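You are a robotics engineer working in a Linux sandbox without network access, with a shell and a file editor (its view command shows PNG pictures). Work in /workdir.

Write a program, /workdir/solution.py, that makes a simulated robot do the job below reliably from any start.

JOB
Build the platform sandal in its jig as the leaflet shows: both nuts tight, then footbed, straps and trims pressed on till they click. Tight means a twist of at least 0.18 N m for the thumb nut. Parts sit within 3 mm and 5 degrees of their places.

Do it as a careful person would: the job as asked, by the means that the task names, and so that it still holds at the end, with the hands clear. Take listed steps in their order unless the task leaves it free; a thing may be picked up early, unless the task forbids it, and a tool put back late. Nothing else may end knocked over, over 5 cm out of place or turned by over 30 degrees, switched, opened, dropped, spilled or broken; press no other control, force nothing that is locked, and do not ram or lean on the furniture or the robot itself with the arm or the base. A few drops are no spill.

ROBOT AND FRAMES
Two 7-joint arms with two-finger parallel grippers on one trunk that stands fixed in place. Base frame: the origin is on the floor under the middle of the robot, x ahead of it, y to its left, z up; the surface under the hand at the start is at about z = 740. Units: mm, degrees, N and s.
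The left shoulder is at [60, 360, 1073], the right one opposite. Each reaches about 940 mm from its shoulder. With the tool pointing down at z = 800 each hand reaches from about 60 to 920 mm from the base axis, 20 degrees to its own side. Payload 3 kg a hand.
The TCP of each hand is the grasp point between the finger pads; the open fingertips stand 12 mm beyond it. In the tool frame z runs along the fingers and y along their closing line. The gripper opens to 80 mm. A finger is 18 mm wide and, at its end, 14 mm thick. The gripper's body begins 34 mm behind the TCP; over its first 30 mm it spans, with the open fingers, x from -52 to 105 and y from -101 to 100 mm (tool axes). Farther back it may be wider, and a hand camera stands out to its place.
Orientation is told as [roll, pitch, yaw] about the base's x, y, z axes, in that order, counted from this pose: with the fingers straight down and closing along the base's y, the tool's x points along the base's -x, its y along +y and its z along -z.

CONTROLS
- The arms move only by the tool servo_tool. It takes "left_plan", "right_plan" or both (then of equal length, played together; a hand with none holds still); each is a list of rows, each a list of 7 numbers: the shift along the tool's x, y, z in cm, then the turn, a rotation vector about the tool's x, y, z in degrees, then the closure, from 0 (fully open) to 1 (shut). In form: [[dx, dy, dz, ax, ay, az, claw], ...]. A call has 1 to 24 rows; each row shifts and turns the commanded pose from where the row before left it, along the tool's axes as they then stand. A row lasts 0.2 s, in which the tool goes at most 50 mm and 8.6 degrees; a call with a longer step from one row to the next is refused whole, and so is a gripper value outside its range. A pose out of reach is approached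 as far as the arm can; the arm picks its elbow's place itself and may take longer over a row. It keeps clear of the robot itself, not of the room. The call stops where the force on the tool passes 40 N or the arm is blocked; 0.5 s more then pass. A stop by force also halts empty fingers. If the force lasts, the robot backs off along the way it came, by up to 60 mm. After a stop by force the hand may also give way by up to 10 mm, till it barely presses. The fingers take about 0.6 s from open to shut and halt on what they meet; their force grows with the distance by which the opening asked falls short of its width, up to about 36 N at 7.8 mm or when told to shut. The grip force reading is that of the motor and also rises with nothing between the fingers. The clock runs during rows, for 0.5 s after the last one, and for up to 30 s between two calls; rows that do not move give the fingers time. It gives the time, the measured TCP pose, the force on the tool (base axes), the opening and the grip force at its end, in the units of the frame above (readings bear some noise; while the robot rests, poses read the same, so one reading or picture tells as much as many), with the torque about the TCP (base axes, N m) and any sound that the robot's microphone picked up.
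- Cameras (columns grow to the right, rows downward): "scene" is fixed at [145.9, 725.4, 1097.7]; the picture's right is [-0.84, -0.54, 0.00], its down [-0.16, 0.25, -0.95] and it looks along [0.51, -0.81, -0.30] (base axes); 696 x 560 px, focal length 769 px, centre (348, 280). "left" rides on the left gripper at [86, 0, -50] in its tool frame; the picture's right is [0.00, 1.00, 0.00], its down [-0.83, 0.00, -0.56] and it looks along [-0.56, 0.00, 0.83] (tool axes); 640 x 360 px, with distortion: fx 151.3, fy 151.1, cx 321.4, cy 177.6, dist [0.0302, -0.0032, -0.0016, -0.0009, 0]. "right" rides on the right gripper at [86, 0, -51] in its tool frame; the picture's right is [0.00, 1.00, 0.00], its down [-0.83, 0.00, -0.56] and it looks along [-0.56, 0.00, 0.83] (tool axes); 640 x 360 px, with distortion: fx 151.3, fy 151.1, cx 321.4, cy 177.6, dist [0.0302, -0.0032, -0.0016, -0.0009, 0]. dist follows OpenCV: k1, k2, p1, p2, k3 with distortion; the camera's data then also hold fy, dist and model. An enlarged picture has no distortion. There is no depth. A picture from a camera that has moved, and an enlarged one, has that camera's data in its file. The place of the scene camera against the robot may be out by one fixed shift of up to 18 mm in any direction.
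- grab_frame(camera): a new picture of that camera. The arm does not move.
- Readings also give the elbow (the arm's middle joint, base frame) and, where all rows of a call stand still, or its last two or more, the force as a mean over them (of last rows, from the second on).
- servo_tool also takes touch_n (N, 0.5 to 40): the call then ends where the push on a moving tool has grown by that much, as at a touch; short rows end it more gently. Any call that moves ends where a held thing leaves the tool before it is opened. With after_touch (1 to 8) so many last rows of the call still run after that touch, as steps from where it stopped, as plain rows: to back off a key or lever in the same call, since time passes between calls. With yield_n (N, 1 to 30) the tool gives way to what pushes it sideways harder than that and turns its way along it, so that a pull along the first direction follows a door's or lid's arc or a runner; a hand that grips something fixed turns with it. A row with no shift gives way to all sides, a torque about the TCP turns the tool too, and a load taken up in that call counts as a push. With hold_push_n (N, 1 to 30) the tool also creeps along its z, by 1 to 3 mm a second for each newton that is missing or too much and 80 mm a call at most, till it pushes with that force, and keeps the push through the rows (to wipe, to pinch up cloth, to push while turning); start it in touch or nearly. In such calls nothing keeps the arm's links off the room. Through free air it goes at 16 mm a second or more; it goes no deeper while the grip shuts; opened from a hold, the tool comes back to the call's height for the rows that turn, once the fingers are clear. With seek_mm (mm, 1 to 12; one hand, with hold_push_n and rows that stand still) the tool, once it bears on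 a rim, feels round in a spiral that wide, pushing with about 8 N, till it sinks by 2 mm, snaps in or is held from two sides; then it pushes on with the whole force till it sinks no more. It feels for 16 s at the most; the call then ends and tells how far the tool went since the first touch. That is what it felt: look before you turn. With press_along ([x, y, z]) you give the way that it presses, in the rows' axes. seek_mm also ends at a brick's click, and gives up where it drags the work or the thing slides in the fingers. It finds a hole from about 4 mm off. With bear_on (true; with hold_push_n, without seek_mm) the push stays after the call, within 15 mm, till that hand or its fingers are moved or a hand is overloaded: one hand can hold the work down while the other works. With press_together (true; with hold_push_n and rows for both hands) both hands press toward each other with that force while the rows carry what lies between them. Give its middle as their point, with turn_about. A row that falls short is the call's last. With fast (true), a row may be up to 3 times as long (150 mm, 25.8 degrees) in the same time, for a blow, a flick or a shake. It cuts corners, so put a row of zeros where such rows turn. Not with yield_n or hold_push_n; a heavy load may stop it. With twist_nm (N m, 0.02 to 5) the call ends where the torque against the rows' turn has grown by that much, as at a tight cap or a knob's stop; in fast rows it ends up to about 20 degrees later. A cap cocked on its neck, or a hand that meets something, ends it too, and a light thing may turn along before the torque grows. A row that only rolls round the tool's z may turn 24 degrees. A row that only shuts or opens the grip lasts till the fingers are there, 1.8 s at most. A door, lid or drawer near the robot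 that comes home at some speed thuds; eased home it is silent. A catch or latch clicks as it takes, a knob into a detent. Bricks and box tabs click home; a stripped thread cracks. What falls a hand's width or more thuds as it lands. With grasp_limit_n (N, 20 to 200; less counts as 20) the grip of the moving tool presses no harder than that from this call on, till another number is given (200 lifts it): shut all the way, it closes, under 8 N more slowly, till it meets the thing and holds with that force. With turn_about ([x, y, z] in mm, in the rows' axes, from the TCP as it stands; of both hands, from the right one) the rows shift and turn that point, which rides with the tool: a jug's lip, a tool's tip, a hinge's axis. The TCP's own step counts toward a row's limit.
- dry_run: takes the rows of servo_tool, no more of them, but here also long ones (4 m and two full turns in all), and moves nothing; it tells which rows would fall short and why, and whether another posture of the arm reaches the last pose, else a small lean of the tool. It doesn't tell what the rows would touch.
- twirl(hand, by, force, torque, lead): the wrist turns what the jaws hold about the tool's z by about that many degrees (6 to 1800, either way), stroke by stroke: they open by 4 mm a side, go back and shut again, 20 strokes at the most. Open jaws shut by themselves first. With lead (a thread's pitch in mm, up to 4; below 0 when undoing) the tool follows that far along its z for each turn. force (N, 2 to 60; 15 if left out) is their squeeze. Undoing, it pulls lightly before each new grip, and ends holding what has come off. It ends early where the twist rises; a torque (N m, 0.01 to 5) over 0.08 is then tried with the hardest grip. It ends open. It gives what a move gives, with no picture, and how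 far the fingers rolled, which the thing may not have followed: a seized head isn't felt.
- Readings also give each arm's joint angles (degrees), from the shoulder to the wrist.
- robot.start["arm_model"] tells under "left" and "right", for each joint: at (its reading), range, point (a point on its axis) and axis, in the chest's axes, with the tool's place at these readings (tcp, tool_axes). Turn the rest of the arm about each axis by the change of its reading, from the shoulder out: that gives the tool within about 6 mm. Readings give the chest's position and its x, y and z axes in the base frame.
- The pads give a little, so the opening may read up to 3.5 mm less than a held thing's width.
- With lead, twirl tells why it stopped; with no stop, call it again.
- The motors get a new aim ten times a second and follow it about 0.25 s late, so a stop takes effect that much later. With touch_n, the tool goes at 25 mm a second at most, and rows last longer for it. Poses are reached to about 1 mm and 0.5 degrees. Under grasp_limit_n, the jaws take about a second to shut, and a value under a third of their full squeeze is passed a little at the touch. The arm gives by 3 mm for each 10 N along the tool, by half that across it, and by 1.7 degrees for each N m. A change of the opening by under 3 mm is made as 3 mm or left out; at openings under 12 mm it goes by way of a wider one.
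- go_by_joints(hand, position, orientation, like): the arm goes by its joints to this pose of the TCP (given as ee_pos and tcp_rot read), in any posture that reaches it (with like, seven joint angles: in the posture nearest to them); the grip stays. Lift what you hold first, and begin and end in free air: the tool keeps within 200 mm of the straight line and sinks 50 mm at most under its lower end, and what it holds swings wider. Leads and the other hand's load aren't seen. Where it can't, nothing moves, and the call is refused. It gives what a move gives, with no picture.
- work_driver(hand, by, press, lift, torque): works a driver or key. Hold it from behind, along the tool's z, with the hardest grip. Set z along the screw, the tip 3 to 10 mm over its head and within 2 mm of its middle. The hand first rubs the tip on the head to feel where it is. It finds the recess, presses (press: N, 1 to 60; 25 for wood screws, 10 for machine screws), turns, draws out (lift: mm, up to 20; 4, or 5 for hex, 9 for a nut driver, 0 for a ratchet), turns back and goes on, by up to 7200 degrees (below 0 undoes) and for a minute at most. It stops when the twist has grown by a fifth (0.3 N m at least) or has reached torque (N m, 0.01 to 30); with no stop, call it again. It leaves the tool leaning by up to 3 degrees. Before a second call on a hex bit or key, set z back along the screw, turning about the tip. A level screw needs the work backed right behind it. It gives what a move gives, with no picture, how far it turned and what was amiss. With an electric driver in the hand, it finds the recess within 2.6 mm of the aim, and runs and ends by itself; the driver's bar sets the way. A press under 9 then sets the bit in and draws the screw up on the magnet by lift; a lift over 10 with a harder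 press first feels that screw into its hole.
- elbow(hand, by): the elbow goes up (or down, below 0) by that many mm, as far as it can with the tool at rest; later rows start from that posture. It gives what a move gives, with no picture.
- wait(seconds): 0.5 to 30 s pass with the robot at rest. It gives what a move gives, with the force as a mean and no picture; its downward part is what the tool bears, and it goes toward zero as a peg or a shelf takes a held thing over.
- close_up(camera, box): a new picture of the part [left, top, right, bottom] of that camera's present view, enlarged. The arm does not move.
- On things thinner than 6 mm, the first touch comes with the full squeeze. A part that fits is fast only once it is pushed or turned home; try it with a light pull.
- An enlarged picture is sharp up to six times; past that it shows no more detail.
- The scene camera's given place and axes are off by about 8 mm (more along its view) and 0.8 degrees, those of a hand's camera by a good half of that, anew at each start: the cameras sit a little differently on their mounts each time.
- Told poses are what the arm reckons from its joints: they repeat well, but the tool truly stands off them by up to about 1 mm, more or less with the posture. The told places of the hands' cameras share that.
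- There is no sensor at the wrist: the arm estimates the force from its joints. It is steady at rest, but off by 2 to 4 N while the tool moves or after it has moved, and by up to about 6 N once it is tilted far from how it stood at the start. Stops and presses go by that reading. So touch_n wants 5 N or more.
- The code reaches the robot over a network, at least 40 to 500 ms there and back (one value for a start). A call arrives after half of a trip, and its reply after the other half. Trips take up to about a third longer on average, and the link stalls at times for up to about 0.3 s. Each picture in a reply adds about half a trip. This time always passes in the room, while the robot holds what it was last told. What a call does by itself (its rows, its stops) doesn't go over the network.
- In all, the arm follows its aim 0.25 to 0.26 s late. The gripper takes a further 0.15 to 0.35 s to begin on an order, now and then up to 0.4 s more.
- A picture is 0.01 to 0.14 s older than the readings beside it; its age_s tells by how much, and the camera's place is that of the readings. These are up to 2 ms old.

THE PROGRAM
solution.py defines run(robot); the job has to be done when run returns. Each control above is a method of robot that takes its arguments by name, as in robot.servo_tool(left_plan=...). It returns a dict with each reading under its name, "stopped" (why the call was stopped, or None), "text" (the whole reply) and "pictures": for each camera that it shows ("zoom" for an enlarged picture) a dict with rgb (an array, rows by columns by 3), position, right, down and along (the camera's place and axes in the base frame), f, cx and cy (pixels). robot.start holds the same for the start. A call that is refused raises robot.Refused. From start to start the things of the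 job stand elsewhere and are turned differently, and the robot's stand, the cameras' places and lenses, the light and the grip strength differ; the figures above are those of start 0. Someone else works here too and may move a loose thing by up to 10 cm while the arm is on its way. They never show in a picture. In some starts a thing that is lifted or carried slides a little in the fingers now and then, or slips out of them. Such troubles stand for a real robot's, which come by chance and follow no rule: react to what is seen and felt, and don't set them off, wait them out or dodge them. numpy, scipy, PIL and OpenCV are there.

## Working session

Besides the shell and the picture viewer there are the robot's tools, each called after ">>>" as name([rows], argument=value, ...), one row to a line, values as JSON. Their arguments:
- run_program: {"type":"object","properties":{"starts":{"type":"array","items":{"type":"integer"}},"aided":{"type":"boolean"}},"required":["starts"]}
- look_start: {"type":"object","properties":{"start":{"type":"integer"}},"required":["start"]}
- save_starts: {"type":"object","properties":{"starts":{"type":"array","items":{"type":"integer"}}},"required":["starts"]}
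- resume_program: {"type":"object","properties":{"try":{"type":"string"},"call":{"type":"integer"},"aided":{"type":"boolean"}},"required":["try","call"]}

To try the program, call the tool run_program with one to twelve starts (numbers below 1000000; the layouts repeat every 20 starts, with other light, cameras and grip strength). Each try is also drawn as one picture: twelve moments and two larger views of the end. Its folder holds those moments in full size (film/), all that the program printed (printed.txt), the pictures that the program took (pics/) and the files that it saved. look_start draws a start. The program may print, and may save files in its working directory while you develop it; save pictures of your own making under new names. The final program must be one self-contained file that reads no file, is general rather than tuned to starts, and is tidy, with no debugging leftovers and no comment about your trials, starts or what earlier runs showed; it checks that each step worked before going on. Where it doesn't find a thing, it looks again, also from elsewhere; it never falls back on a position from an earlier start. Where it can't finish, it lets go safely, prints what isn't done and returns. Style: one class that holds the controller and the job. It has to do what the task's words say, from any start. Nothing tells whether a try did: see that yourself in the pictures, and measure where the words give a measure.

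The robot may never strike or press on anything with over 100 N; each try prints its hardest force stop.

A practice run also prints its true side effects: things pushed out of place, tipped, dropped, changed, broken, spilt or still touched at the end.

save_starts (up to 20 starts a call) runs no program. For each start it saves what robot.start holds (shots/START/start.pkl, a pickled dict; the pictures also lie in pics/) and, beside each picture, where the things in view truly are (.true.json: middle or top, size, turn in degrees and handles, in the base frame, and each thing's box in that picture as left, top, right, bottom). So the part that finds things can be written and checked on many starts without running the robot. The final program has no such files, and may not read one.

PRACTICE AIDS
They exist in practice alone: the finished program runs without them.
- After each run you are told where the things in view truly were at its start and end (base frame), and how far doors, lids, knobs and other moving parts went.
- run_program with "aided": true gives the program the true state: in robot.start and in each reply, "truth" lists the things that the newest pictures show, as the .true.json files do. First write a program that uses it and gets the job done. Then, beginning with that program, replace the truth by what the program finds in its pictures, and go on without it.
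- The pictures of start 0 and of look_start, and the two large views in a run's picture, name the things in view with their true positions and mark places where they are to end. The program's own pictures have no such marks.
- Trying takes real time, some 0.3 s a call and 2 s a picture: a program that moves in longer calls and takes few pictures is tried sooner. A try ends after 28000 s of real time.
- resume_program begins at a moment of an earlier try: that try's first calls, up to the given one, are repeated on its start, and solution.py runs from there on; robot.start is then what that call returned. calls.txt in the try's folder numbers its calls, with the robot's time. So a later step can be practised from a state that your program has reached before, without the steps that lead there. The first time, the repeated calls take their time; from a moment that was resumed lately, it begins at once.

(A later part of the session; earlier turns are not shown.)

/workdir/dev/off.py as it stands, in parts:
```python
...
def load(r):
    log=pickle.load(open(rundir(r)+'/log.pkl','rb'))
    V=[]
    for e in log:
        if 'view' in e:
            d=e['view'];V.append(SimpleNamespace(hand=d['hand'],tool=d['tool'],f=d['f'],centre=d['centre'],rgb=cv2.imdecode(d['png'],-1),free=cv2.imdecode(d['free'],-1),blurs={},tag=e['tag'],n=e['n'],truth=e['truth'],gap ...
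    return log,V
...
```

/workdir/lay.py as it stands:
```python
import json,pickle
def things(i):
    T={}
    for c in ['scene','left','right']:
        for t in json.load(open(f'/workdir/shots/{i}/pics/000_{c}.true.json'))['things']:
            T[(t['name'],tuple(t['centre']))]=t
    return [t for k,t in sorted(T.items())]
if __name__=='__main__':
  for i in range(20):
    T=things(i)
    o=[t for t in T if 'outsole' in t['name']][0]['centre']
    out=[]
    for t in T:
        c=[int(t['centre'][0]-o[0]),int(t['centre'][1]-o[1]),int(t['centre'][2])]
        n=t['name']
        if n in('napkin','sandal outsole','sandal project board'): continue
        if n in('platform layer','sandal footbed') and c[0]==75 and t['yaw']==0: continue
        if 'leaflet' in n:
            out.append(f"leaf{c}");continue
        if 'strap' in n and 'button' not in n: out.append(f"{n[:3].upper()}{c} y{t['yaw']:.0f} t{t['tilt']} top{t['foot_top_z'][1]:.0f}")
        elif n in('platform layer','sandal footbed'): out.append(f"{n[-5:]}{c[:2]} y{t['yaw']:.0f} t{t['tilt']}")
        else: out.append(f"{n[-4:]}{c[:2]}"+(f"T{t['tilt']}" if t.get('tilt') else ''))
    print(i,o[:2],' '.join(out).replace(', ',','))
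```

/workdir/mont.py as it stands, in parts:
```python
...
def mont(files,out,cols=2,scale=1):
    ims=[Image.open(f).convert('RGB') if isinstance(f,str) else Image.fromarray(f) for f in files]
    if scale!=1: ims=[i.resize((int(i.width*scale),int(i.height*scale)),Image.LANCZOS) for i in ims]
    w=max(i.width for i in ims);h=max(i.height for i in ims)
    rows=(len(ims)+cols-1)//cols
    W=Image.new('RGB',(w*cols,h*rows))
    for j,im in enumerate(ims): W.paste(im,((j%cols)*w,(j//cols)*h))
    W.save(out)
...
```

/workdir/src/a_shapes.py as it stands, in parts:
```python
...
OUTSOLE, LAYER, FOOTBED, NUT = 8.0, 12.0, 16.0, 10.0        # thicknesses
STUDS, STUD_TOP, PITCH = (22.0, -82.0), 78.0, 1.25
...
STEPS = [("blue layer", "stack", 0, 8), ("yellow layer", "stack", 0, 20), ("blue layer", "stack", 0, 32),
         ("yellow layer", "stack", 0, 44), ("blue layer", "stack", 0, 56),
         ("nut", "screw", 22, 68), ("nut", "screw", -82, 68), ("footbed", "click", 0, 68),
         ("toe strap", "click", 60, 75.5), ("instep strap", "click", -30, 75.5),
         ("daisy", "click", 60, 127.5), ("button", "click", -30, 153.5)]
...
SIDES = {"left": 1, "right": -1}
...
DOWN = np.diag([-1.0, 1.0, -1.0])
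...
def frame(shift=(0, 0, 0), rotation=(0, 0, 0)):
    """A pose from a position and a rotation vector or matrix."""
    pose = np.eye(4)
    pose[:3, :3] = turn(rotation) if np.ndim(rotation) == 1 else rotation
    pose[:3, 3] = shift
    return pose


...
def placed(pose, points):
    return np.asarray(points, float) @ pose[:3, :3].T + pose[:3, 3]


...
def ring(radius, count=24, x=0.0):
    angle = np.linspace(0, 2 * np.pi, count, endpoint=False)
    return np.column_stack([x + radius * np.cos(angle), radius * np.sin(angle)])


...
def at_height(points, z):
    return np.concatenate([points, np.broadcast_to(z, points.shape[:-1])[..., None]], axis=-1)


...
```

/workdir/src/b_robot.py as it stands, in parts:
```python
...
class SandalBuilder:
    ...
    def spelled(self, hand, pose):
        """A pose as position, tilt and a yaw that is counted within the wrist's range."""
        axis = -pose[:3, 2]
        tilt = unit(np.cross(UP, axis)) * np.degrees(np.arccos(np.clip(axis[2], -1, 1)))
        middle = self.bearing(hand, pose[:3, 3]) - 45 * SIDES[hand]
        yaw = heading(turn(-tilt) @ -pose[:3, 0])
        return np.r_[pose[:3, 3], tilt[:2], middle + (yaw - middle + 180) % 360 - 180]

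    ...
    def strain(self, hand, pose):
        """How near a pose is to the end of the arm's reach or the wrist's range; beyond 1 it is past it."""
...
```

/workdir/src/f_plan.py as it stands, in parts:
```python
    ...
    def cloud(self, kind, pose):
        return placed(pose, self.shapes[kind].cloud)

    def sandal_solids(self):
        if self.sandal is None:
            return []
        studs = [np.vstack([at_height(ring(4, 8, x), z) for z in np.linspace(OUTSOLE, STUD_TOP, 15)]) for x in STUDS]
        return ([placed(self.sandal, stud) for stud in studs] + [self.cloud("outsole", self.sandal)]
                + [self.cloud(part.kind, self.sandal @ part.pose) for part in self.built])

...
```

```bash
cd /workdir && cat src/f_plan.py
```

```text
    # ---- Keeping clear ----

    def level(self):
        return TABLE + BOARD if self.board is None else self.board[2, 3]

    def ground(self, points):
        """The height of the board or the table under the points."""
        if self.board is None:
            return np.full(points.shape[:-1], self.level())
        x, y = np.moveaxis((points[..., :2] - self.board[:2, 3]) @ self.board[:2, :2], -1, 0)
        return self.level() - BOARD * ((np.abs(x) > BOARD_X[1]) | (y < BOARD_Y[0]) | (y > BOARD_Y[1]))

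    def cloud(self, kind, pose):
        return placed(pose, self.shapes[kind].cloud)

    def sandal_solids(self):
        if self.sandal is None:
            return []
        studs = [np.vstack([at_height(ring(4, 8, x), z) for z in np.linspace(OUTSOLE, STUD_TOP, 15)]) for x in STUDS]
        return ([placed(self.sandal, stud) for stud in studs] + [self.cloud("outsole", self.sandal)]
                + [self.cloud(part.kind, self.sandal @ part.pose) for part in self.built])

    def obstacles(self, but=None):
        return np.vstack([self.room, *self.sandal_solids(),
                          *(self.cloud(part.kind, part.pose) for part in self.parts if part is not but)])

    @staticmethod
    def distance(pose, boxes, cloud):
        """How far the cloud's points keep from boxes in the pose's frame, up to 30 mm."""
        local = placed(inverse(pose), cloud)
        local = local[((local > boxes[:, 0].min(axis=0) - 30) & (local < boxes[:, 1].max(axis=0) + 30)).all(axis=1)].T
        outside = np.maximum(boxes[:, 0, :, None] - local, local - boxes[:, 1, :, None])
        return outside.max(axis=1).min(initial=30.0)

    def clearance(self, tool, gap, cloud, load=None):
        """The room round a hand and its load; that over the ground, which is well known, counts more."""
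        boxes = hand_boxes(gap)
        room = self.distance(tool, boxes, cloud)
        points = placed(tool, boxes[:, CORNERS, (0, 1, 2)].reshape(-1, 3))
        if load:
            room = min(room, self.distance(tool @ load.pose, self.shapes[load.kind].box[None], cloud))
            points = np.vstack([points, self.cloud(load.kind, tool @ load.pose)])
        return min(room, 4 * (points[:, 2] - self.ground(points)).min())

    def effort(self, hand, tool, gap, cloud):
        """How awkward it is to bring the hand to this pose and away again; infinite if it can't be done."""
        if tool[2, 2] > -0.57:
            return np.inf
        strain = max(self.strain(hand, pose) for pose in (tool, backed(tool, 100), raised(tool, 110)))
        room = 12.0
        for pose in (tool, *(backed(tool, d) for d in (15, 35, 65, 100)), *(raised(tool, h) for h in (20, 50, 100))):
            if strain > 1 or room < 1.5:
                return np.inf
            room = min(room, self.clearance(pose, gap, cloud))
        return 10 / max(room, 0.1) + strain ** 4 + slant(tool) / 40

    def travel(self, hand, goal):
        """Goes to the goal over whatever is in the way, and no higher than need be."""
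        start, cloud = self.aim[hand], self.obstacles()

        def room(pose):
            return self.clearance(pose, 80 * (1 - self.claw[hand]), cloud, self.load[hand])

        needed = min(15.0, room(start), room(goal)) - 0.5
        for height in min(start[2, 3], goal[2, 3]) + np.arange(0, 300, 25):
            up, over = (raised(pose, max(height - pose[2, 3], 0)) for pose in (start, goal))
            if all(room(pose) > needed for pose in self.through(hand, [over], up, stride=15)):
                break
        self.move(hand, up, over, goal)

    def park(self, hand):
        spot = frame(self.shoulder[hand] + (340, 20 * SIDES[hand], -30), DOWN)
        if apart(self.aim[hand], spot)[0] > 10:
            self.travel(hand, spot)

    def make_way(self, hand):
        self.park("right" if hand == "left" else "left")

    def look_from(self, hand, point, distance, attitudes):
        """Takes the camera to look at a point, in the first of the attitudes that the arm can take."""
        self.make_way(hand)
        for attitude in attitudes:
            pose = self.viewpoint(hand, point, distance, self.attitude(hand, point, *attitude))
            if (self.strain(hand, pose) < 1 and self.clearance(pose, 80, self.obstacles()) > 10
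                    and self.can_follow(hand, [pose])):
                return self.travel(hand, pose)
        raise Trouble(f"the {hand} camera can't get a view")

    # ---- Choosing how to take a part ----

    def holds(self, pose, grips, cloud):
        """The easiest ways for each hand to take a part where it lies."""
        found = []
        for hand in SIDES:
            rated = [SimpleNamespace(hand=hand, grip=grip, cost=self.effort(hand, pose @ grip.pose, grip.gap, cloud))
                     for grip in grips]
            found += best_first(rated)[:12]
        return found

    def plans(self, holds, seats, cloud):
        """The ways, best first, of taking a part with one of the holds and putting it on one of the seats."""
        return best_first([
            SimpleNamespace(hand=hold.hand, grip=hold.grip, seat=seat,
                            cost=hold.cost + self.effort(hold.hand, seat @ hold.grip.pose, hold.grip.gap, cloud))
            for hold in holds for seat in seats])

    def direct_plans(self, part, pose, seats):
        others = self.obstacles(but=part)
        grips = [grip for grip in self.grips[part.kind] if grip.final]
        return self.plans(self.holds(pose, grips, np.vstack([others, self.cloud(part.kind, pose)])), seats, others)

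    def spare_seats(self, kind, near, cloud):
        """For each free spot on the board, the nearest first, the poses in which a part could lie there."""
        tilts = [(0, 90, 0), (0, -90, 0), (0, 0, 0)] if kind in STRAPS else [(0, 0, 0)]
        rests = [frame(rotation=(0, 0, yaw)) @ self.resting(kind, turn(tilt))
                 for tilt in tilts for yaw in range(0, 360, 90 if kind in SOLES else 30)]
        spots = [self.board @ frame((side * x, y, 0)) for side in (1, -1) for x in (190, 250, 320) for y in (0, 75)]
        for spot in sorted(spots, key=lambda spot: apart(spot, near)[0]):
            yield [spot @ rest for rest in rests
                   if self.distance(spot @ rest, self.shapes[kind].box[None], cloud[cloud[:, 2] > self.level()]) > 20]

    def plans_aside(self, part, seats):
        """Ways of moving a part to a spot from which it can go straight to its seat."""
        others = self.obstacles(but=part)
        holds = self.holds(part.pose, self.grips[part.kind], self.obstacles())
        for spares in self.spare_seats(part.kind, part.pose, others) if holds else ():
            plans, found = self.plans(holds, spares, others), []
            for spare in spares:
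                ways = [plan for plan in plans if plan.seat is spare][:2]
                onward = ways and self.direct_plans(part, spare, seats)
                for plan in ways if onward else ():
                    plan.cost += onward[0].cost
                    found.append(plan)
            yield from best_first(found)[:4]

    def drag_plans(self, part):
        """Ways of drawing a sole toward the middle of the board."""
        others = self.obstacles(but=part)
        inward = -np.sign((inverse(self.board) @ part.pose)[0, 3]) * self.board[:3, 0]
        holds = self.holds(part.pose, drag_grips(self.shapes[part.kind]), others)
        for length in (90, 60, 30):
            seat = frame(length * inward) @ part.pose
            if self.distance(seat, self.shapes[part.kind].box[None], others[others[:, 2] > self.level()]) > 5:
                yield from self.plans(holds, [seat], others)[:4]

    def first_sound(self, part, plans):
        """The first of the plans that the arm says it can follow."""
        for plan in itertools.islice(plans, 12):
            self.make_way(plan.hand)
            pick, place = part.pose @ plan.grip.pose, plan.seat @ plan.grip.pose
            if self.can_follow(plan.hand, [backed(pick, 100), pick, raised(pick, 100), raised(place, 110), place]):
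                return plan
        return None
```

```bash
cd /workdir && cat src/g_job.py; cat dev/build.sh dev/wrap.py dev/fake.py dev/off.py
```

```text
    # ---- Handling parts ----

    def reach_for(self, part, plan):
        """Brings the open hand to the part, looking on the way; gives up if the part lies elsewhere."""
        hand = plan.hand
        self.claw[hand] = 1 - plan.grip.gap / 80
        self.travel(hand, backed(part.pose @ plan.grip.pose, 100))
        if not self.inspect(hand, part):
            return False
        self.move(hand, backed(part.pose @ plan.grip.pose, 45))
        if not self.inspect(hand, part):
            self.move(hand, backed(self.aim[hand], 55))
            return False
        goal = part.pose @ plan.grip.pose
        if self.feel(hand, goal, 10) and apart(self.aim[hand], goal)[0] > 3:
            self.move(hand, backed(self.aim[hand], 60))
            raise Trouble(f"the fingers met something on their way to the {part.kind}")
        return True

    def take(self, part, plan):
        """Shuts the fingers on the part and lifts it."""
        hand, width = plan.hand, plan.grip.width
        self.set_gap(hand, 0)
        if not 0.75 * width - 4 < self.gap(hand) < width + 4:
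            self.let_go(hand, plan.grip.gap)
            raise Trouble(f"the fingers missed the {part.kind}")
        self.parts.remove(part)
        self.load[hand] = SimpleNamespace(kind=part.kind, pose=inverse(plan.grip.pose), gap=plan.grip.gap,
                                          width=self.gap(hand))
        self.move(hand, raised(self.aim[hand], 30), stride=15)
        self.check_load(hand)

    def check_load(self, hand):
        """Sees how the part sits between the fingers."""
        load = self.load[hand]
        view = self.shoot(hand, self.cloud(load.kind, self.pose(hand) @ load.pose), margin=12)

        def tried(x=0, z=0, pitch=0):
            guess = view.tool @ frame((x, 0, z), (0, pitch, 0)) @ load.pose
            return self.fit([view], load.kind, guess, (3, 1, 3, 2, 6, 2), about=view.tool)

        pose, quality = tried()
        if quality < 0.45:
            others = itertools.starmap(tried, itertools.product((-6, 0, 6), (0, 6), (-12, 0, 12)))
            pose, quality = max(others, key=lambda other: other[1])
        if quality < 0.3 or self.gap(hand) < load.width / 2 - 1:
            raise Trouble(f"the {load.kind} is not in the fingers as it should be")
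        load.pose = inverse(view.tool) @ pose

    def let_go(self, hand, gap):
        self.set_gap(hand, gap)
        self.load[hand] = None
        self.move(hand, backed(self.aim[hand], 100), stride=25)

    def set_down(self, hand, seat):
        """Lays the held part on the board."""
        load = self.load[hand]
        goal = seat @ inverse(load.pose)
        self.travel(hand, raised(goal, 30))
        self.feel(hand, raised(goal, -1), 6)
        self.parts.append(SimpleNamespace(kind=load.kind, pose=seat))
        self.let_go(hand, load.gap)

    def drag(self, part, plan):
        """Draws a sole over the board with the fingertips that rest on it."""
        hand, way = plan.hand, plan.seat[:3, 3] - part.pose[:3, 3]
        self.feel(hand, raised(self.aim[hand], -5), 5)
        start = self.aim[hand]
        self.play(hand, self.between(hand, start, frame(way) @ start, stride=5), hold_push_n=6)
        part.pose = frame(0.85 * (self.aim[hand] - start)[:3, 3] * (1, 1, 0)) @ part.pose
        self.move(hand, raised(self.aim[hand], 100))
        self.inspect(hand, part)

    def fetch(self, kind, seats):
        """Gets a part into a hand so that it can go on a seat, first moving it if it lies awkwardly."""
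        for _ in range(8):
            parts = sorted((part for part in self.parts if part.kind == kind),
                           key=lambda part: apart(part.pose, self.sandal)[0])
            if not parts:
                raise Trouble(f"no {kind} was found")
            part = parts[0]
            if plan := self.first_sound(part, self.direct_plans(part, part.pose, seats)):
                if self.reach_for(part, plan):
                    self.take(part, plan)
                    return plan
            elif plan := self.first_sound(part, self.plans_aside(part, seats)):
                if self.reach_for(part, plan):
                    self.take(part, plan)
                    self.set_down(plan.hand, plan.seat)
            elif kind in SOLES and (plan := self.first_sound(part, self.drag_plans(part))):
                if self.reach_for(part, plan):
                    self.drag(part, plan)
            else:
                break
        raise Trouble(f"no hand can take the {kind} where it lies")

    # ---- Fitting parts to the sandal ----

    def sight(self, hand, kind, pose, spread=(2, 2, 1.5, 0.3, 0.3, 1.5)):
        """Fits a part that is on the sandal, near the given pose, to a new picture."""
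        view = self.shoot(hand, self.cloud(kind, pose))
        if load := self.load[hand]:
            self.blank(view, [self.cloud(load.kind, view.tool @ load.pose)])
        return self.fit([view], kind, pose, spread)

    def sight_seat(self, hand, kind, seat):
        """Where a seat is, by a look at the part that bears it."""
        home = inverse(self.sandal) @ seat
        bearers = [part for part in self.built
                   if part.kind in SOLES or part.kind in STRAPS and abs(part.pose[0, 3] - home[0, 3]) < 10]
        expected = self.sandal @ bearers[-1].pose
        sole = bearers[-1].kind in SOLES
        pose, quality = self.sight(hand, bearers[-1].kind, expected, *(() if sole else ((2, 2, 1, 2, 2, 2),)))
        if quality < 0.3:
            return seat
        seen = pose @ inverse(expected) @ seat
        return frame(seen[:3, 3], [0, 0, heading(seen[:3, 0])])

    def lower(self, hand, kind, seat, rise, slack):
        """Lowers the held part from `rise` above its seat till it bears, at most `slack` above it."""
        load = self.load[hand]
        for nudge in ((0, 0), (0, 0), (1, 0), (-1, 0), (0, 1), (0, -1)):
            if kind not in SOLES:
                self.travel(hand, raised(seat @ inverse(load.pose), 100))
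                seat = self.sight_seat(hand, kind, seat)
            self.travel(hand, raised(seat @ inverse(load.pose), rise + 15))
            self.check_load(hand)
            goal = frame((*nudge, 0)) @ seat @ inverse(load.pose)
            if self.clearance(goal, load.width + 4, self.obstacles()) < 0.5:
                raise Trouble(f"the {kind} has slid too far in the fingers")
            self.move(hand, raised(goal, rise + 10), raised(goal, rise + 4), stride=6)
            self.feel(hand, raised(goal, -2), 20 if "layer" in kind else 6, stride=4)
            if self.clicked or self.pose(hand)[2, 3] - goal[2, 3] < slack:
                return
            self.move(hand, raised(goal, rise + 15), stride=15)
        raise Trouble(f"the {kind} would not go onto its seat")

    def press(self, hand):
        """Presses down, harder and harder, till there is a click."""
        for force in (12, 20, 30):
            if not self.clicked:
                self.play(hand, [self.aim[hand]] * 8, hold_push_n=force, press_along=(-self.aim[hand][2, :3]).tolist())

    def screw_down(self, hand, seat):
        """Runs the nut in the fingers down its stud and tightens it."""
        for _ in range(6):
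            reply = self.call("twirl", hand=hand, by=1800, force=15, torque=0.25, lead=PITCH)
            self.aim[hand], self.claw[hand], self.load[hand] = self.pose(hand), 1 - self.gap(hand) / 80, None
            if "twist" in (reply["stopped"] or ""):
                break
        point = self.aim[hand][:3, 3]
        self.move(hand, frame(point, self.attitude(hand, point, self.bearing(hand, point) - 45 * SIDES[hand])))
        self.set_gap(hand, 0)
        rest = self.state[f"{hand}_ft_torque"][2]
        for _ in range(30):
            self.play(hand, [self.aim[hand] @ frame(rotation=(0, 0, 2))])
            print("   twist", self.state[f"{hand}_ft_torque"][2], self.state[f"{hand}_tcp_rot"][2], self.gap(hand))
            if self.state[f"{hand}_ft_torque"][2] - rest > 0.4:
                break

    def confirm(self, hand, kind, home):
        """Looks whether a part sits on its seat; a sole also shows how the sandal now lies in its jig."""
        seat = self.sandal @ home
        point = placed(seat, self.shapes[kind].middle)
        yaw = self.spelled(hand, self.aim[hand])[5]
        self.look_from(hand, point, 190, [(yaw + more, lean) for more in (0, 40, -40) for lean in (0, 15, 30)])
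        pose, quality = self.sight(hand, kind, seat, (3, 3, 3, 2, 2, 3))
        distance, angle = apart(pose @ frame(self.shapes[kind].middle), seat @ frame(self.shapes[kind].middle))
        print("   confirm", kind, np.round(quality, 2), (inverse(seat) @ pose)[:3, 3], rotvec(inverse(seat) @ pose))
        if quality < 0.3 or distance > 3.5 or slant(pose) > 5:
            raise Trouble(f"the {kind} does not sit as it should")
        if kind in SOLES:
            self.sandal = frame([*pose[:2, 3], self.level()], [0, 0, heading(pose[:3, 0])])

    def carry_out(self, kind, fixing, x, z):
        home = frame((x, 0, z))
        above = NUT if fixing == "screw" else 0
        turns = range(0, 360, self.shapes[kind].period)
        plan = self.fetch(kind, [self.sandal @ home @ frame(rotation=(0, 0, yaw)) for yaw in turns])
        hand = plan.hand
        self.clicked = False
        if fixing == "stack":
            self.lower(hand, kind, plan.seat, STUD_TOP - z, 2.5)
        elif fixing == "screw":
            self.lower(hand, kind, raised(plan.seat, above), 0, 2.5)
            self.screw_down(hand, plan.seat)
        else:
            self.lower(hand, kind, plan.seat, 10, 5)
            self.press(hand)
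            if not self.clicked:
                print("   NO CLICK")
        self.let_go(hand, plan.grip.gap)
        self.confirm(hand, kind, home)
        self.built.append(SimpleNamespace(kind=kind, pose=home))

    def recover(self):
        """Lays down whatever a hand may still hold, and takes the hands clear."""
        for hand in SIDES:
            load = self.load[hand]
            if load and self.gap(hand) > load.width / 2 - 1:
                self.move(hand, raised(self.aim[hand], max(self.level() + 150 - self.aim[hand][2, 3], 0)), stride=15)
                others = self.obstacles()
                hold = SimpleNamespace(hand=hand, cost=0, grip=SimpleNamespace(pose=inverse(load.pose), gap=load.gap))
                for spares in self.spare_seats(load.kind, self.aim[hand], others):
                    if plans := self.plans([hold], spares, others):
                        self.set_down(hand, plans[0].seat)
                        break
            self.load[hand] = None
            self.set_gap(hand, 80)

    def build(self):
        self.find_jig()
        self.survey()
        troubles = 0
        while len(self.built) < len(STEPS) and troubles < 3:
            try:
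                self.carry_out(*STEPS[len(self.built)])
            except Trouble as trouble:
                print(trouble)
                troubles += 1
                self.recover()
                self.survey()
        for hand in SIDES:
            self.park(hand)
#!/bin/bash
# build.sh [experiment.py]  -> solution.py with the dev wrapper
cd /workdir
cat src/a_shapes.py src/[b-z]_*.py dev/wrap.py $1 > solution.py && python -m py_compile solution.py && wc -l solution.py


# ======== development wrapper (not part of the final program) ========
import pickle, time, base64, zlib, traceback
np.set_printoptions(precision=1, suppress=True, linewidth=200)
class Dev(SandalBuilder):
    def __init__(s, robot):
        s.log = []; s.ncalls = 0; s.t0 = time.time(); s.truth = None; s.tag = ''
        if 'arm_model' in robot.start: super().__init__(robot)
    def call(s, control, **k):
        r = super().call(control, **k); s.ncalls += 1
        if 'truth' in r: s.truth = r['truth']
        s.log.append(dict(n=s.ncalls, control=control, args=k, reply={a: b for a, b in r.items() if a not in ('pictures', 'truth', 'text')}, text=r.get('text') if control != 'close_up' and (r.get('stopped') or control != 'servo_tool') else None, aim={h: s.aim[h].copy() for h in SIDES}))
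        return r
    def shoot(s, hand, points, *a, **k):
        v = super().shoot(hand, points, *a, **k)
        tag = '/'.join(f.name for f in traceback.extract_stack()[:-1] if f.name not in ('run', '<module>', 'main'))[-60:]
        s.log.append(dict(n=s.ncalls, view=dict(hand=hand, tool=v.tool, f=v.f, centre=v.centre, png=cv2.imencode('.png', v.rgb)[1], free=cv2.imencode('.png', v.free)[1]), lens=s.lens[hand].copy(), tag=s.tag or tag, truth=s.truth, gap=s.gap(hand)))
        v.n = s.ncalls
        return v
    def fit(s, views, kind, guess, *a, **k):
        pose, q = super().fit(views, kind, guess, *a, **k)
        s.log.append(dict(n=s.ncalls, fit=kind, views=[v.n for v in views], guess=guess, pose=pose, q=q))
        return pose, q
    def snapshot(s):
        d = {k: v for k, v in s.__dict__.items() if k not in ('robot', 'state', 'shapes', 'log', 't0')}
        s.log.append(dict(n=s.ncalls, snapshot=pickle.dumps(d)))
    def dump(s):
        pickle.dump(s.log, open('log.pkl', 'wb')); print('calls', s.ncalls, 'clock', s.state['clock'], 'real', round(time.time() - s.t0), 'cpu', round(time.process_time()))
"""A kinematic stand-in for the robot, to try the planner and the job's flow without pictures."""
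from off import *
from lay import things
class Fake(SandalBuilder):
    def __init__(s,i,seed=0,o=None):
        st=pickle.load(open(f'/workdir/shots/{i}/start.pkl','rb'))
        super().__init__(SimpleNamespace(start=st,Refused=KeyError));s.T=things(i);s.out=[];s.rng=np.random.default_rng(seed)
        c=[t for t in s.T if 'outsole' in t['name']][0]['centre'];s.d=np.zeros(2) if o is None else np.subtract(o,c[:2])
        s.J=frame([*(c[:2]+s.d),750],[0,0,-90]);s.w=80
    def pose(s,h): return s.aim[h] if hasattr(s,'aim') else super().pose(h)
    def gap(s,h): return s.w
    def play(s,h,poses,**k):
        s.rows(h,poses);s.aim[h]=poses[-1];s.clicked|='hold_push_n' in k
        m=max(s.strain(h,p) for p in poses)
        if m>1.05: s.out.append(f'!strain{m:.2f}')
    def can_follow(s,h,g): return True
    def find_outsole(s): return s.J
    def calibrate(s,h,o): return o
    def survey(s):
        s.parts=[]
        for t in s.T:
            n=t['name'];c=np.array(t['centre'],float);c[:2]+=s.d
            k=next((k for k in('toe strap','instep strap','nut','daisy','button','footbed','layer') if k in n),None)
            if not k: continue
            if k=='layer': k='yellow layer' if abs(abs(c[1]-s.J[1,3])-180)<30 else 'blue layer'
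            R=turn([0,0,t['yaw']])
            if k in STRAPS and t['tilt']>45: R=turn([0,0,t['yaw']+s.rng.choice([0,90,180,270])])@turn([0,90,0])
            p=frame([c[0],c[1],750 if k!='button' or c[2]>750 else 740])@s.resting(k,R)
            if k in STRAPS:
                over=s.cloud(k,p)[:,0].max()-(s.J[0,3]+250)
                if over>0:p=frame([-over,0,0])@p
            s.parts.append(SimpleNamespace(kind=k,pose=p))
    def inspect(s,h,p): return True
    def check_load(s,h): pass
    def sight(s,h,k,p,*a): return p,1
    def screw_down(s,*a): pass
    def take(s,part,plan):
        s.w=plan.grip.width;s.out.append(f"{plan.hand[0]}:{part.kind[:3]}"+('' if plan.grip.width>20 else 'W')+(f'/{slant(part.pose@plan.grip.pose):.0f}' if slant(part.pose@plan.grip.pose)>1 else '')+(f'({plan.cost:.0f})' if plan.cost>9 else ''));super().take(part,plan)
    def set_down(s,*a): s.out.append('>');super().set_down(*a)
    def drag(s,part,plan): s.out.append(f'drag/{slant(s.aim[plan.hand]):.0f}');super().drag(part,plan)
if __name__=='__main__':
    import builtins;P=print
    for a in sys.argv[1:]:
        i,*o=map(int,a.split(','))
        f=Fake(i,o=o or None);t=time.time()
        builtins.print=lambda *x:None if 'confirm' in str(x[0]) else f.out.append('['+str(x[0])+']')
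        try:f.build()
        finally:builtins.print=P
        print(a,f'{time.time()-t:.0f}s',' '.join(f.out))
import sys,pickle,glob,time,numpy as np,cv2
sys.path.append('/workdir')
from mont import mont
exec(''.join(open(f).read() for f in sorted(glob.glob('/workdir/src/[a-z]_*.py'))).replace('def run(','def run_('))
np.set_printoptions(precision=1,suppress=True,linewidth=190)
def rundir(r):
    return r if '/' in str(r) else sorted(glob.glob(f'/workdir/runs/*{r}'))[-1]
def load(r):
    log=pickle.load(open(rundir(r)+'/log.pkl','rb'))
    V=[]
    for e in log:
        if 'view' in e:
            d=e['view'];V.append(SimpleNamespace(hand=d['hand'],tool=d['tool'],f=d['f'],centre=d['centre'],rgb=cv2.imdecode(d['png'],-1),free=cv2.imdecode(d['free'],-1),blurs={},tag=e['tag'],n=e['n'],truth=e['truth'],gap=e['gap'],lens=e['lens']))
    return log,V
def builder(log,n=None):
    b=SandalBuilder.__new__(SandalBuilder)
    snaps=[e for e in log if 'snapshot' in e and (n is None or e['n']<=n)] or [e for e in log if 'snapshot' in e][:1]
    b.__dict__.update(pickle.loads(snaps[-1]['snapshot']));b.shapes=kit_shapes()
    return b
def overlay(b,v,kind,pose,k=1,im=None,col=(0,255,0)):
    if im is None: im=cv2.resize(v.rgb,None,fx=k,fy=k,interpolation=cv2.INTER_CUBIC)
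    _,px,_=b.shown_edges(v,b.shapes[kind] if isinstance(kind,str) else kind,pose)
    for p in px: cv2.circle(im,tuple(np.round(((p+.5)*k-.5)*4).astype(int)),2*k,col,-1,shift=2)
    return im
```

View /workdir/start0/pics/000_scene.png

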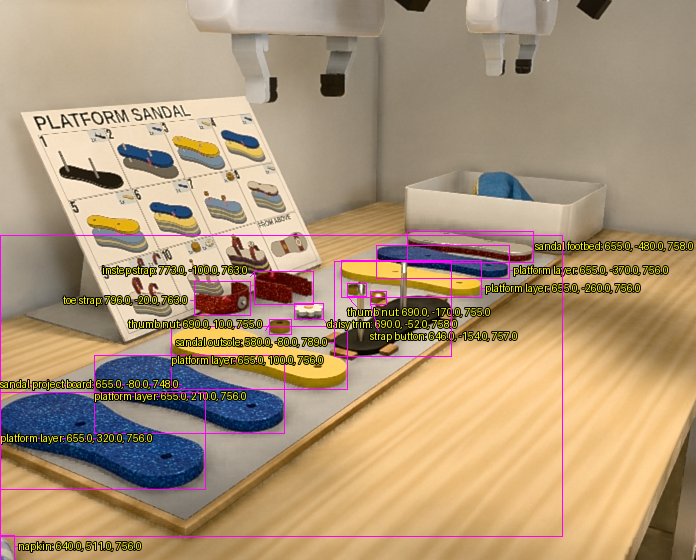

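```bash
cd /workdir && cat lay.py mont.py dev/exp1.py; ls runs; python - <<'E'
from lay import things
for i in range(20):
    T=things(i)
    c=[t for t in T if 'outsole' in t['name']][0]['centre']
    s=f"{i} o({c[0]:.0f},{c[1]:.0f}) "
    for t in T:
        n=t['name']
        k=next((k for k in('toe strap','instep strap','nut','daisy','button') if k in n),None)
        if k: s+=f"{k[:3]}({t['centre'][0]-c[0]:.0f},{t['centre'][1]-c[1]:.0f}) "
    print(s)
E
```

```text
import json,pickle
def things(i):
    T={}
    for c in ['scene','left','right']:
        for t in json.load(open(f'/workdir/shots/{i}/pics/000_{c}.true.json'))['things']:
            T[(t['name'],tuple(t['centre']))]=t
    return [t for k,t in sorted(T.items())]
if __name__=='__main__':
  for i in range(20):
    T=things(i)
    o=[t for t in T if 'outsole' in t['name']][0]['centre']
    out=[]
    for t in T:
        c=[int(t['centre'][0]-o[0]),int(t['centre'][1]-o[1]),int(t['centre'][2])]
        n=t['name']
        if n in('napkin','sandal outsole','sandal project board'): continue
        if n in('platform layer','sandal footbed') and c[0]==75 and t['yaw']==0: continue
        if 'leaflet' in n:
            out.append(f"leaf{c}");continue
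        if 'strap' in n and 'button' not in n: out.append(f"{n[:3].upper()}{c} y{t['yaw']:.0f} t{t['tilt']} top{t['foot_top_z'][1]:.0f}")
        elif n in('platform layer','sandal footbed'): out.append(f"{n[-5:]}{c[:2]} y{t['yaw']:.0f} t{t['tilt']}")
        else: out.append(f"{n[-4:]}{c[:2]}"+(f"T{t['tilt']}" if t.get('tilt') else ''))
    print(i,o[:2],' '.join(out).replace(', ',','))
import sys
from PIL import Image
def mont(files,out,cols=2,scale=1):
    ims=[Image.open(f).convert('RGB') if isinstance(f,str) else Image.fromarray(f) for f in files]
    if scale!=1: ims=[i.resize((int(i.width*scale),int(i.height*scale)),Image.LANCZOS) for i in ims]
    w=max(i.width for i in ims);h=max(i.height for i in ims)
    rows=(len(ims)+cols-1)//cols
    W=Image.new('RGB',(w*cols,h*rows))
    for j,im in enumerate(ims): W.paste(im,((j%cols)*w,(j//cols)*h))
    W.save(out)
if __name__=='__main__':
    mont(sys.argv[4:],sys.argv[1],int(sys.argv[2]),float(sys.argv[3]))

def run(robot):
    b = Dev(robot)
    try:
        o = [t for t in robot.start['truth'] if 'outsole' in t['name']][0]['centre']
        O = frame([o[0] + 4, o[1] - 5, 750], [0, 0, -89])
        park = {h: frame([400, 380 * SIDES[h], 1050], DOWN) for h in SIDES}
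        for h in SIDES:
            b.move(h, park[h])
        for h in SIDES:
            b.tag = 'overview'
            b.shoot(h, [[350, -500 + 200 * SIDES[h], 750], [350, 500 + 200 * SIDES[h], 750], [850, 0, 750]])
        for h in SIDES:
            s = SIDES[h]
            for y in (330, 80):
                P = np.array([o[0] + 70, o[1] + s * y, 750.])
                b.move(h, b.viewpoint(h, P, 330, b.attitude(h, P, -s * 178, 22)))
                b.tag = 'survey'
                b.shoot(h, P + [[-190, -250, 0], [-190, 250, 0], [200, -250, 0], [200, 250, 0]], 0)
                b.tag = 'detail'
                if y == 80:
                    b.shoot(h, np.array([o[0] + 100, o[1] + s * 60, 755.]) + [[-45, -70, 0], [45, 70, 0]], 0)
                    b.shoot(h, np.array([o[0] + 190, o[1], 755.]) + [[-60, -130, 0], [60, 130, 0]], 0)
                else:
                    b.shoot(h, np.array([o[0] + 75, o[1] + s * 400, 755.]) + [[-130, -70, 0], [130, 70, 0]], 0)
            b.tag = 'cal'
            told = b.lens[h]
            J = b.jig[h] = b.calibrate(h, O)
            d = inverse(told) @ b.lens[h]
            print(h, 'lens', d[:3, 3], np.round(rotvec(d), 2).tolist(), 'outsole err', np.round(J[:3, 3] - [o[0], o[1], 750], 2).tolist(), np.round(rotvec(J), 2).tolist(), [round(e['q'], 2) for e in b.log if 'fit' in e][-7:])
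            b.move(h, park[h])
        b.snapshot()
        if o[:2] == [580, -80]:
            ims = []
            for yaw in (-33, 57):
                T = frame([440, 250, 960], turn([0, 0, yaw]) @ DOWN); b.move('left', T)
                pic = b.call('close_up', camera='scene', box=[150, 0, 560, 330])['pictures']['zoom']
                ims.append(dict(pic, op=b.pose('left')[:3, 3], oR=b.pose('left')[:3, :3]))
            pickle.dump(ims, open('hand.pkl', 'wb'))
    finally:
        b.dump()
002_start1
003_start0
004_start0
005_start3
005_start4
006_start0
007_start10
008_start10
009_start10
010_start10
011_start0
011_start15
011_start19
011_start2
011_start5
011_start9
012_start0
013_start15
013_start19
013_start2
013_start5
013_start9
0 o(580,-80) dai(110,28) ins(193,-20) but(66,-74) nut(110,-90) nut(110,90) toe(216,60) 
1 o(580,-80) dai(110,28) ins(183,-31) but(88,-24) nut(110,-90) nut(110,90) toe(196,38) 
2 o(680,-130) dai(110,28) ins(199,-75) but(116,-58) nut(103,-100) nut(110,90) toe(174,-25) 
3 o(580,-30) dai(110,28) ins(183,-58) but(68,-83) nut(75,86) nut(110,-90) toe(176,43) 
4 o(580,-130) dai(77,22) ins(190,-21) but(110,-28) nut(81,-94) nut(110,90) toe(183,58) 
5 o(630,-180) dai(110,28) ins(173,-93) but(110,-28) nut(97,-78) nut(107,101) toe(200,31) 
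6 o(580,-130) dai(110,28) ins(216,-82) but(110,-28) nut(81,84) nut(96,-85) toe(183,58) 
7 o(580,-180) dai(110,28) ins(176,-39) but(89,-28) nut(92,84) nut(110,-90) toe(183,58) 
8 o(680,-30) dai(95,22) ins(172,-78) but(116,-47) nut(73,-88) nut(110,90) toe(183,58) 
9 o(580,-130) dai(93,20) ins(223,-38) but(110,-28) nut(73,80) nut(80,-98) toe(183,58) 
10 o(580,-30) dai(110,28) ins(202,-44) but(110,-28) nut(96,-87) nut(117,96) toe(183,58) 
11 o(630,-180) dai(110,28) ins(197,-23) but(110,-28) nut(75,-96) nut(105,105) toe(183,58) 
12 o(580,-80) dai(110,28) ins(157,-45) but(68,-25) nut(72,91) nut(86,-82) toe(187,106) 
13 o(580,-30) dai(110,28) ins(175,-87) but(80,-38) nut(81,99) nut(96,-109) toe(211,53) 
14 o(580,-80) dai(83,21) ins(189,-37) but(86,-48) nut(87,99) nut(110,-90) toe(183,58) 
15 o(630,-80) dai(113,10) ins(187,-29) but(238,-237) nut(83,74) nut(116,-72) toe(198,96) 
16 o(580,-30) dai(99,38) ins(183,-58) but(114,-54) nut(110,90) nut(119,-99) toe(197,78) 
17 o(680,-80) dai(94,38) ins(154,-55) but(97,-57) nut(74,107) nut(91,-107) toe(167,42) 
18 o(630,-180) dai(91,39) ins(171,-2) but(110,-28) nut(110,-90) nut(110,90) toe(171,68) 
19 o(580,-130) dai(110,28) ins(175,40) but(71,-42) nut(110,-90) nut(110,90) toe(190,102) 
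```

```bash
cd /workdir && python - <<'E'
import re
p='src/g_job.py';s=open(p).read()
s=s.replace("        self.parts.remove(part)\n","        self.parts = [other for other in self.parts if other is not part]\n")
open(p,'w').write(s)
p='dev/fake.py';s=open(p).read()
s=s.replace("if m>1.05: s.out.append(f'!strain{m:.2f}')","""if m>1.05:
            import traceback
            w=max(poses,key=lambda p:s.strain(h,p))
            s.out.append(f'!strain{m:.2f}'+str([f.name for f in traceback.extract_stack()[-5:-2]])+str(s.spelled(h,w).round())+str(s.spelled(h,poses[-1]).round()))""")
open(p,'w').write(s)
E
cd dev && time python fake.py 0 1
```

```text
0 8s r:blu r:yel l:blu l:yel drag/24 l:blu r:nut l:nut drag/0 r:foo l:toeW/20(15) > !strain1.11['fetch', 'reach_for', 'travel'][ 432. -285. 1012.    0.   -8.   31.][586. 170. 837.   0. -45. 180.] r:toe/45 r:insW(9) > !strain1.16['fetch', 'reach_for', 'travel'][ 420.  255. 1004.   -4.   -7.  -39.][ 508. -289.  837.  -22.  -39. -210.] l:ins/45 r:dai [no hand can take the button where it lies] [no hand can take the button where it lies] [no hand can take the button where it lies]
1 9s r:blu r:yel l:blu l:yel drag/24 l:blu r:nut l:nut drag/0 r:foo r:toeW(14) > r:toe/45 r:insW(9) > l:ins/45 r:dai r:but/15 > r:but
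real	0m17.552s
user	0m17.220s
sys	0m0.451s
```

```bash
cd /workdir && python - <<'E'
p='src/f_plan.py';s=open(p).read()
s=s.replace("spot = frame(self.shoulder[hand] + (340, 20 * SIDES[hand], -30), DOWN)","spot = frame(self.shoulder[hand] + (440, 60 * SIDES[hand], -50), DOWN)")
s=s.replace('''    def sandal_solids(self):
        if self.sandal is None:
            return []
        studs = [np.vstack([at_height(ring(4, 8, x), z) for z in np.linspace(OUTSOLE, STUD_TOP, 15)]) for x in STUDS]
        return ([placed(self.sandal, stud) for stud in studs] + [self.cloud("outsole", self.sandal)]
                + [self.cloud(part.kind, self.sandal @ part.pose) for part in self.built])
''','''    def sandal_solids(self, steps=None):
        """Clouds of the sandal's parts, as it stands or after so many steps."""
        if self.sandal is None:
            return []
        studs = [np.vstack([at_height(ring(4, 8, x), z) for z in np.linspace(OUTSOLE, STUD_TOP, 15)]) for x in STUDS]
        return ([placed(self.sandal, stud) for stud in studs] + [self.cloud("outsole", self.sandal)]
                + [self.cloud(step.kind, self.sandal @ step.home) for step in STEPS[:steps or self.done]])
''')
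open(p,'w').write(s)
E
grep -n "built" src/*.py dev/*.py
```

```text
src/b_robot.py:26:        self.built = []         # the fitted ones, with poses in the sandal's frame
src/e_scan.py:120:        kinds = [step[0] for step in STEPS[len(self.built):]]
src/g_job.py:110:        bearers = [part for part in self.built
src/g_job.py:195:        self.built.append(SimpleNamespace(kind=kind, pose=home))
src/g_job.py:216:        while len(self.built) < len(STEPS) and troubles < 3:
src/g_job.py:218:                self.carry_out(*STEPS[len(self.built)])
dev/fake.py:45:    import builtins;P=print
dev/fake.py:49:        builtins.print=lambda *x:None if 'confirm' in str(x[0]) else f.out.append('['+str(x[0])+']')
dev/fake.py:51:        finally:builtins.print=P
```

```bash
cd /workdir && ls pics | head -30; ls runs/002_start1 runs/002_start1/pics runs/003_start0 runs/003_start0/pics | head -60
```

```text
a.png
b.png
m0.png
m12.png
m18.png
m6.png
runs/002_start1:
pics

runs/002_start1/pics:
000_left.json
000_left.png
000_right.json
000_right.png
000_scene.json
000_scene.png

runs/003_start0:
calls.txt
film
film.png
pics
printed.txt
solution.py

runs/003_start0/pics:
000_left.json
000_left.png
000_right.json
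000_right.png
000_scene.json
000_scene.png
001_zoom.json
001_zoom.png
002_zoom.json
002_zoom.png
003_zoom.json
003_zoom.png
004_zoom.json
004_zoom.png
005_zoom.json
005_zoom.png
006_zoom.json
006_zoom.png
007_zoom.json
007_zoom.png
008_zoom.json
008_zoom.png
```

View /workdir/runs/003_start0/pics/001_zoom.png

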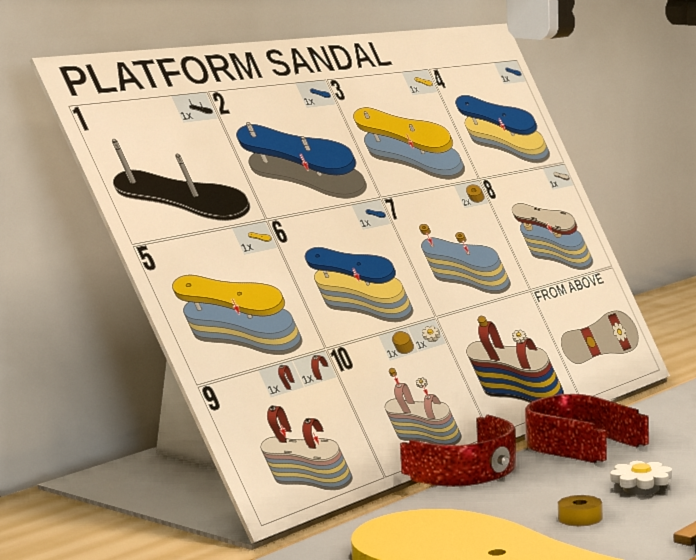

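```bash
cd /workdir && cat runs/003_start0/solution.py | head -50
```

```text
import numpy as np
def run(robot):
    r=robot.close_up(camera='scene',box=[10,85,330,350])
    print(r['text'])
    print({k:(v.shape if k=='rgb' else v) for k,v in r['pictures']['zoom'].items()})
    r=robot.close_up(camera='scene',box=[20,100,170,240])
    r=robot.close_up(camera='scene',box=[150,100,300,240])
    r=robot.close_up(camera='scene',box=[90,220,240,345])
    r=robot.close_up(camera='scene',box=[200,190,330,300])
    r=robot.close_up(camera='scene',box=[320,250,460,370])
    r=robot.close_up(camera='scene',box=[185,255,330,345])
    r=robot.close_up(camera='right',box=[310,125,420,230])
    print({k:(v.shape if k=='rgb' else v) for k,v in r['pictures']['zoom'].items()})
    r=robot.servo_tool(right_plan=[[0,0,0,0,0,0,0]])
    print(r['text'], r.keys(), r['pictures'].keys())
    print([a for a in dir(robot) if not a.startswith('_')])
```

```bash
cd /workdir && python - <<'E'
import json,cv2,numpy as np
from mont import mont
ims=[]
for i in range(20):
    T=json.load(open(f'shots/{i}/pics/000_scene.true.json'))['things']
    im=cv2.imread(f'shots/{i}/pics/000_scene.png')[...,::-1]
    o=[t for t in T if 'outsole' in t['name']][0]['centre']
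    c=json.load(open(f'shots/{i}/pics/000_scene.json'))
    P=np.array([[o[0]+250,o[1]+210,745],[o[0]+250,o[1]-210,745],[o[0]+375,o[1]-210,985],[o[0]+375,o[1]+210,985]],float)-c['position']
    px=np.c_[P@c['right'],P@c['down']]/(P@c['along'])[:,None]*c['f']+[c['cx'],c['cy']]
    H=cv2.getPerspectiveTransform(px.astype('f'),np.float32([[0,190],[300,190],[300,0],[0,0]]))
    ims.append(cv2.warpPerspective(np.ascontiguousarray(im),H,(300,190),flags=cv2.INTER_CUBIC))
mont(ims,'pics/a.png',5)
E
```

```text
(no output)
```

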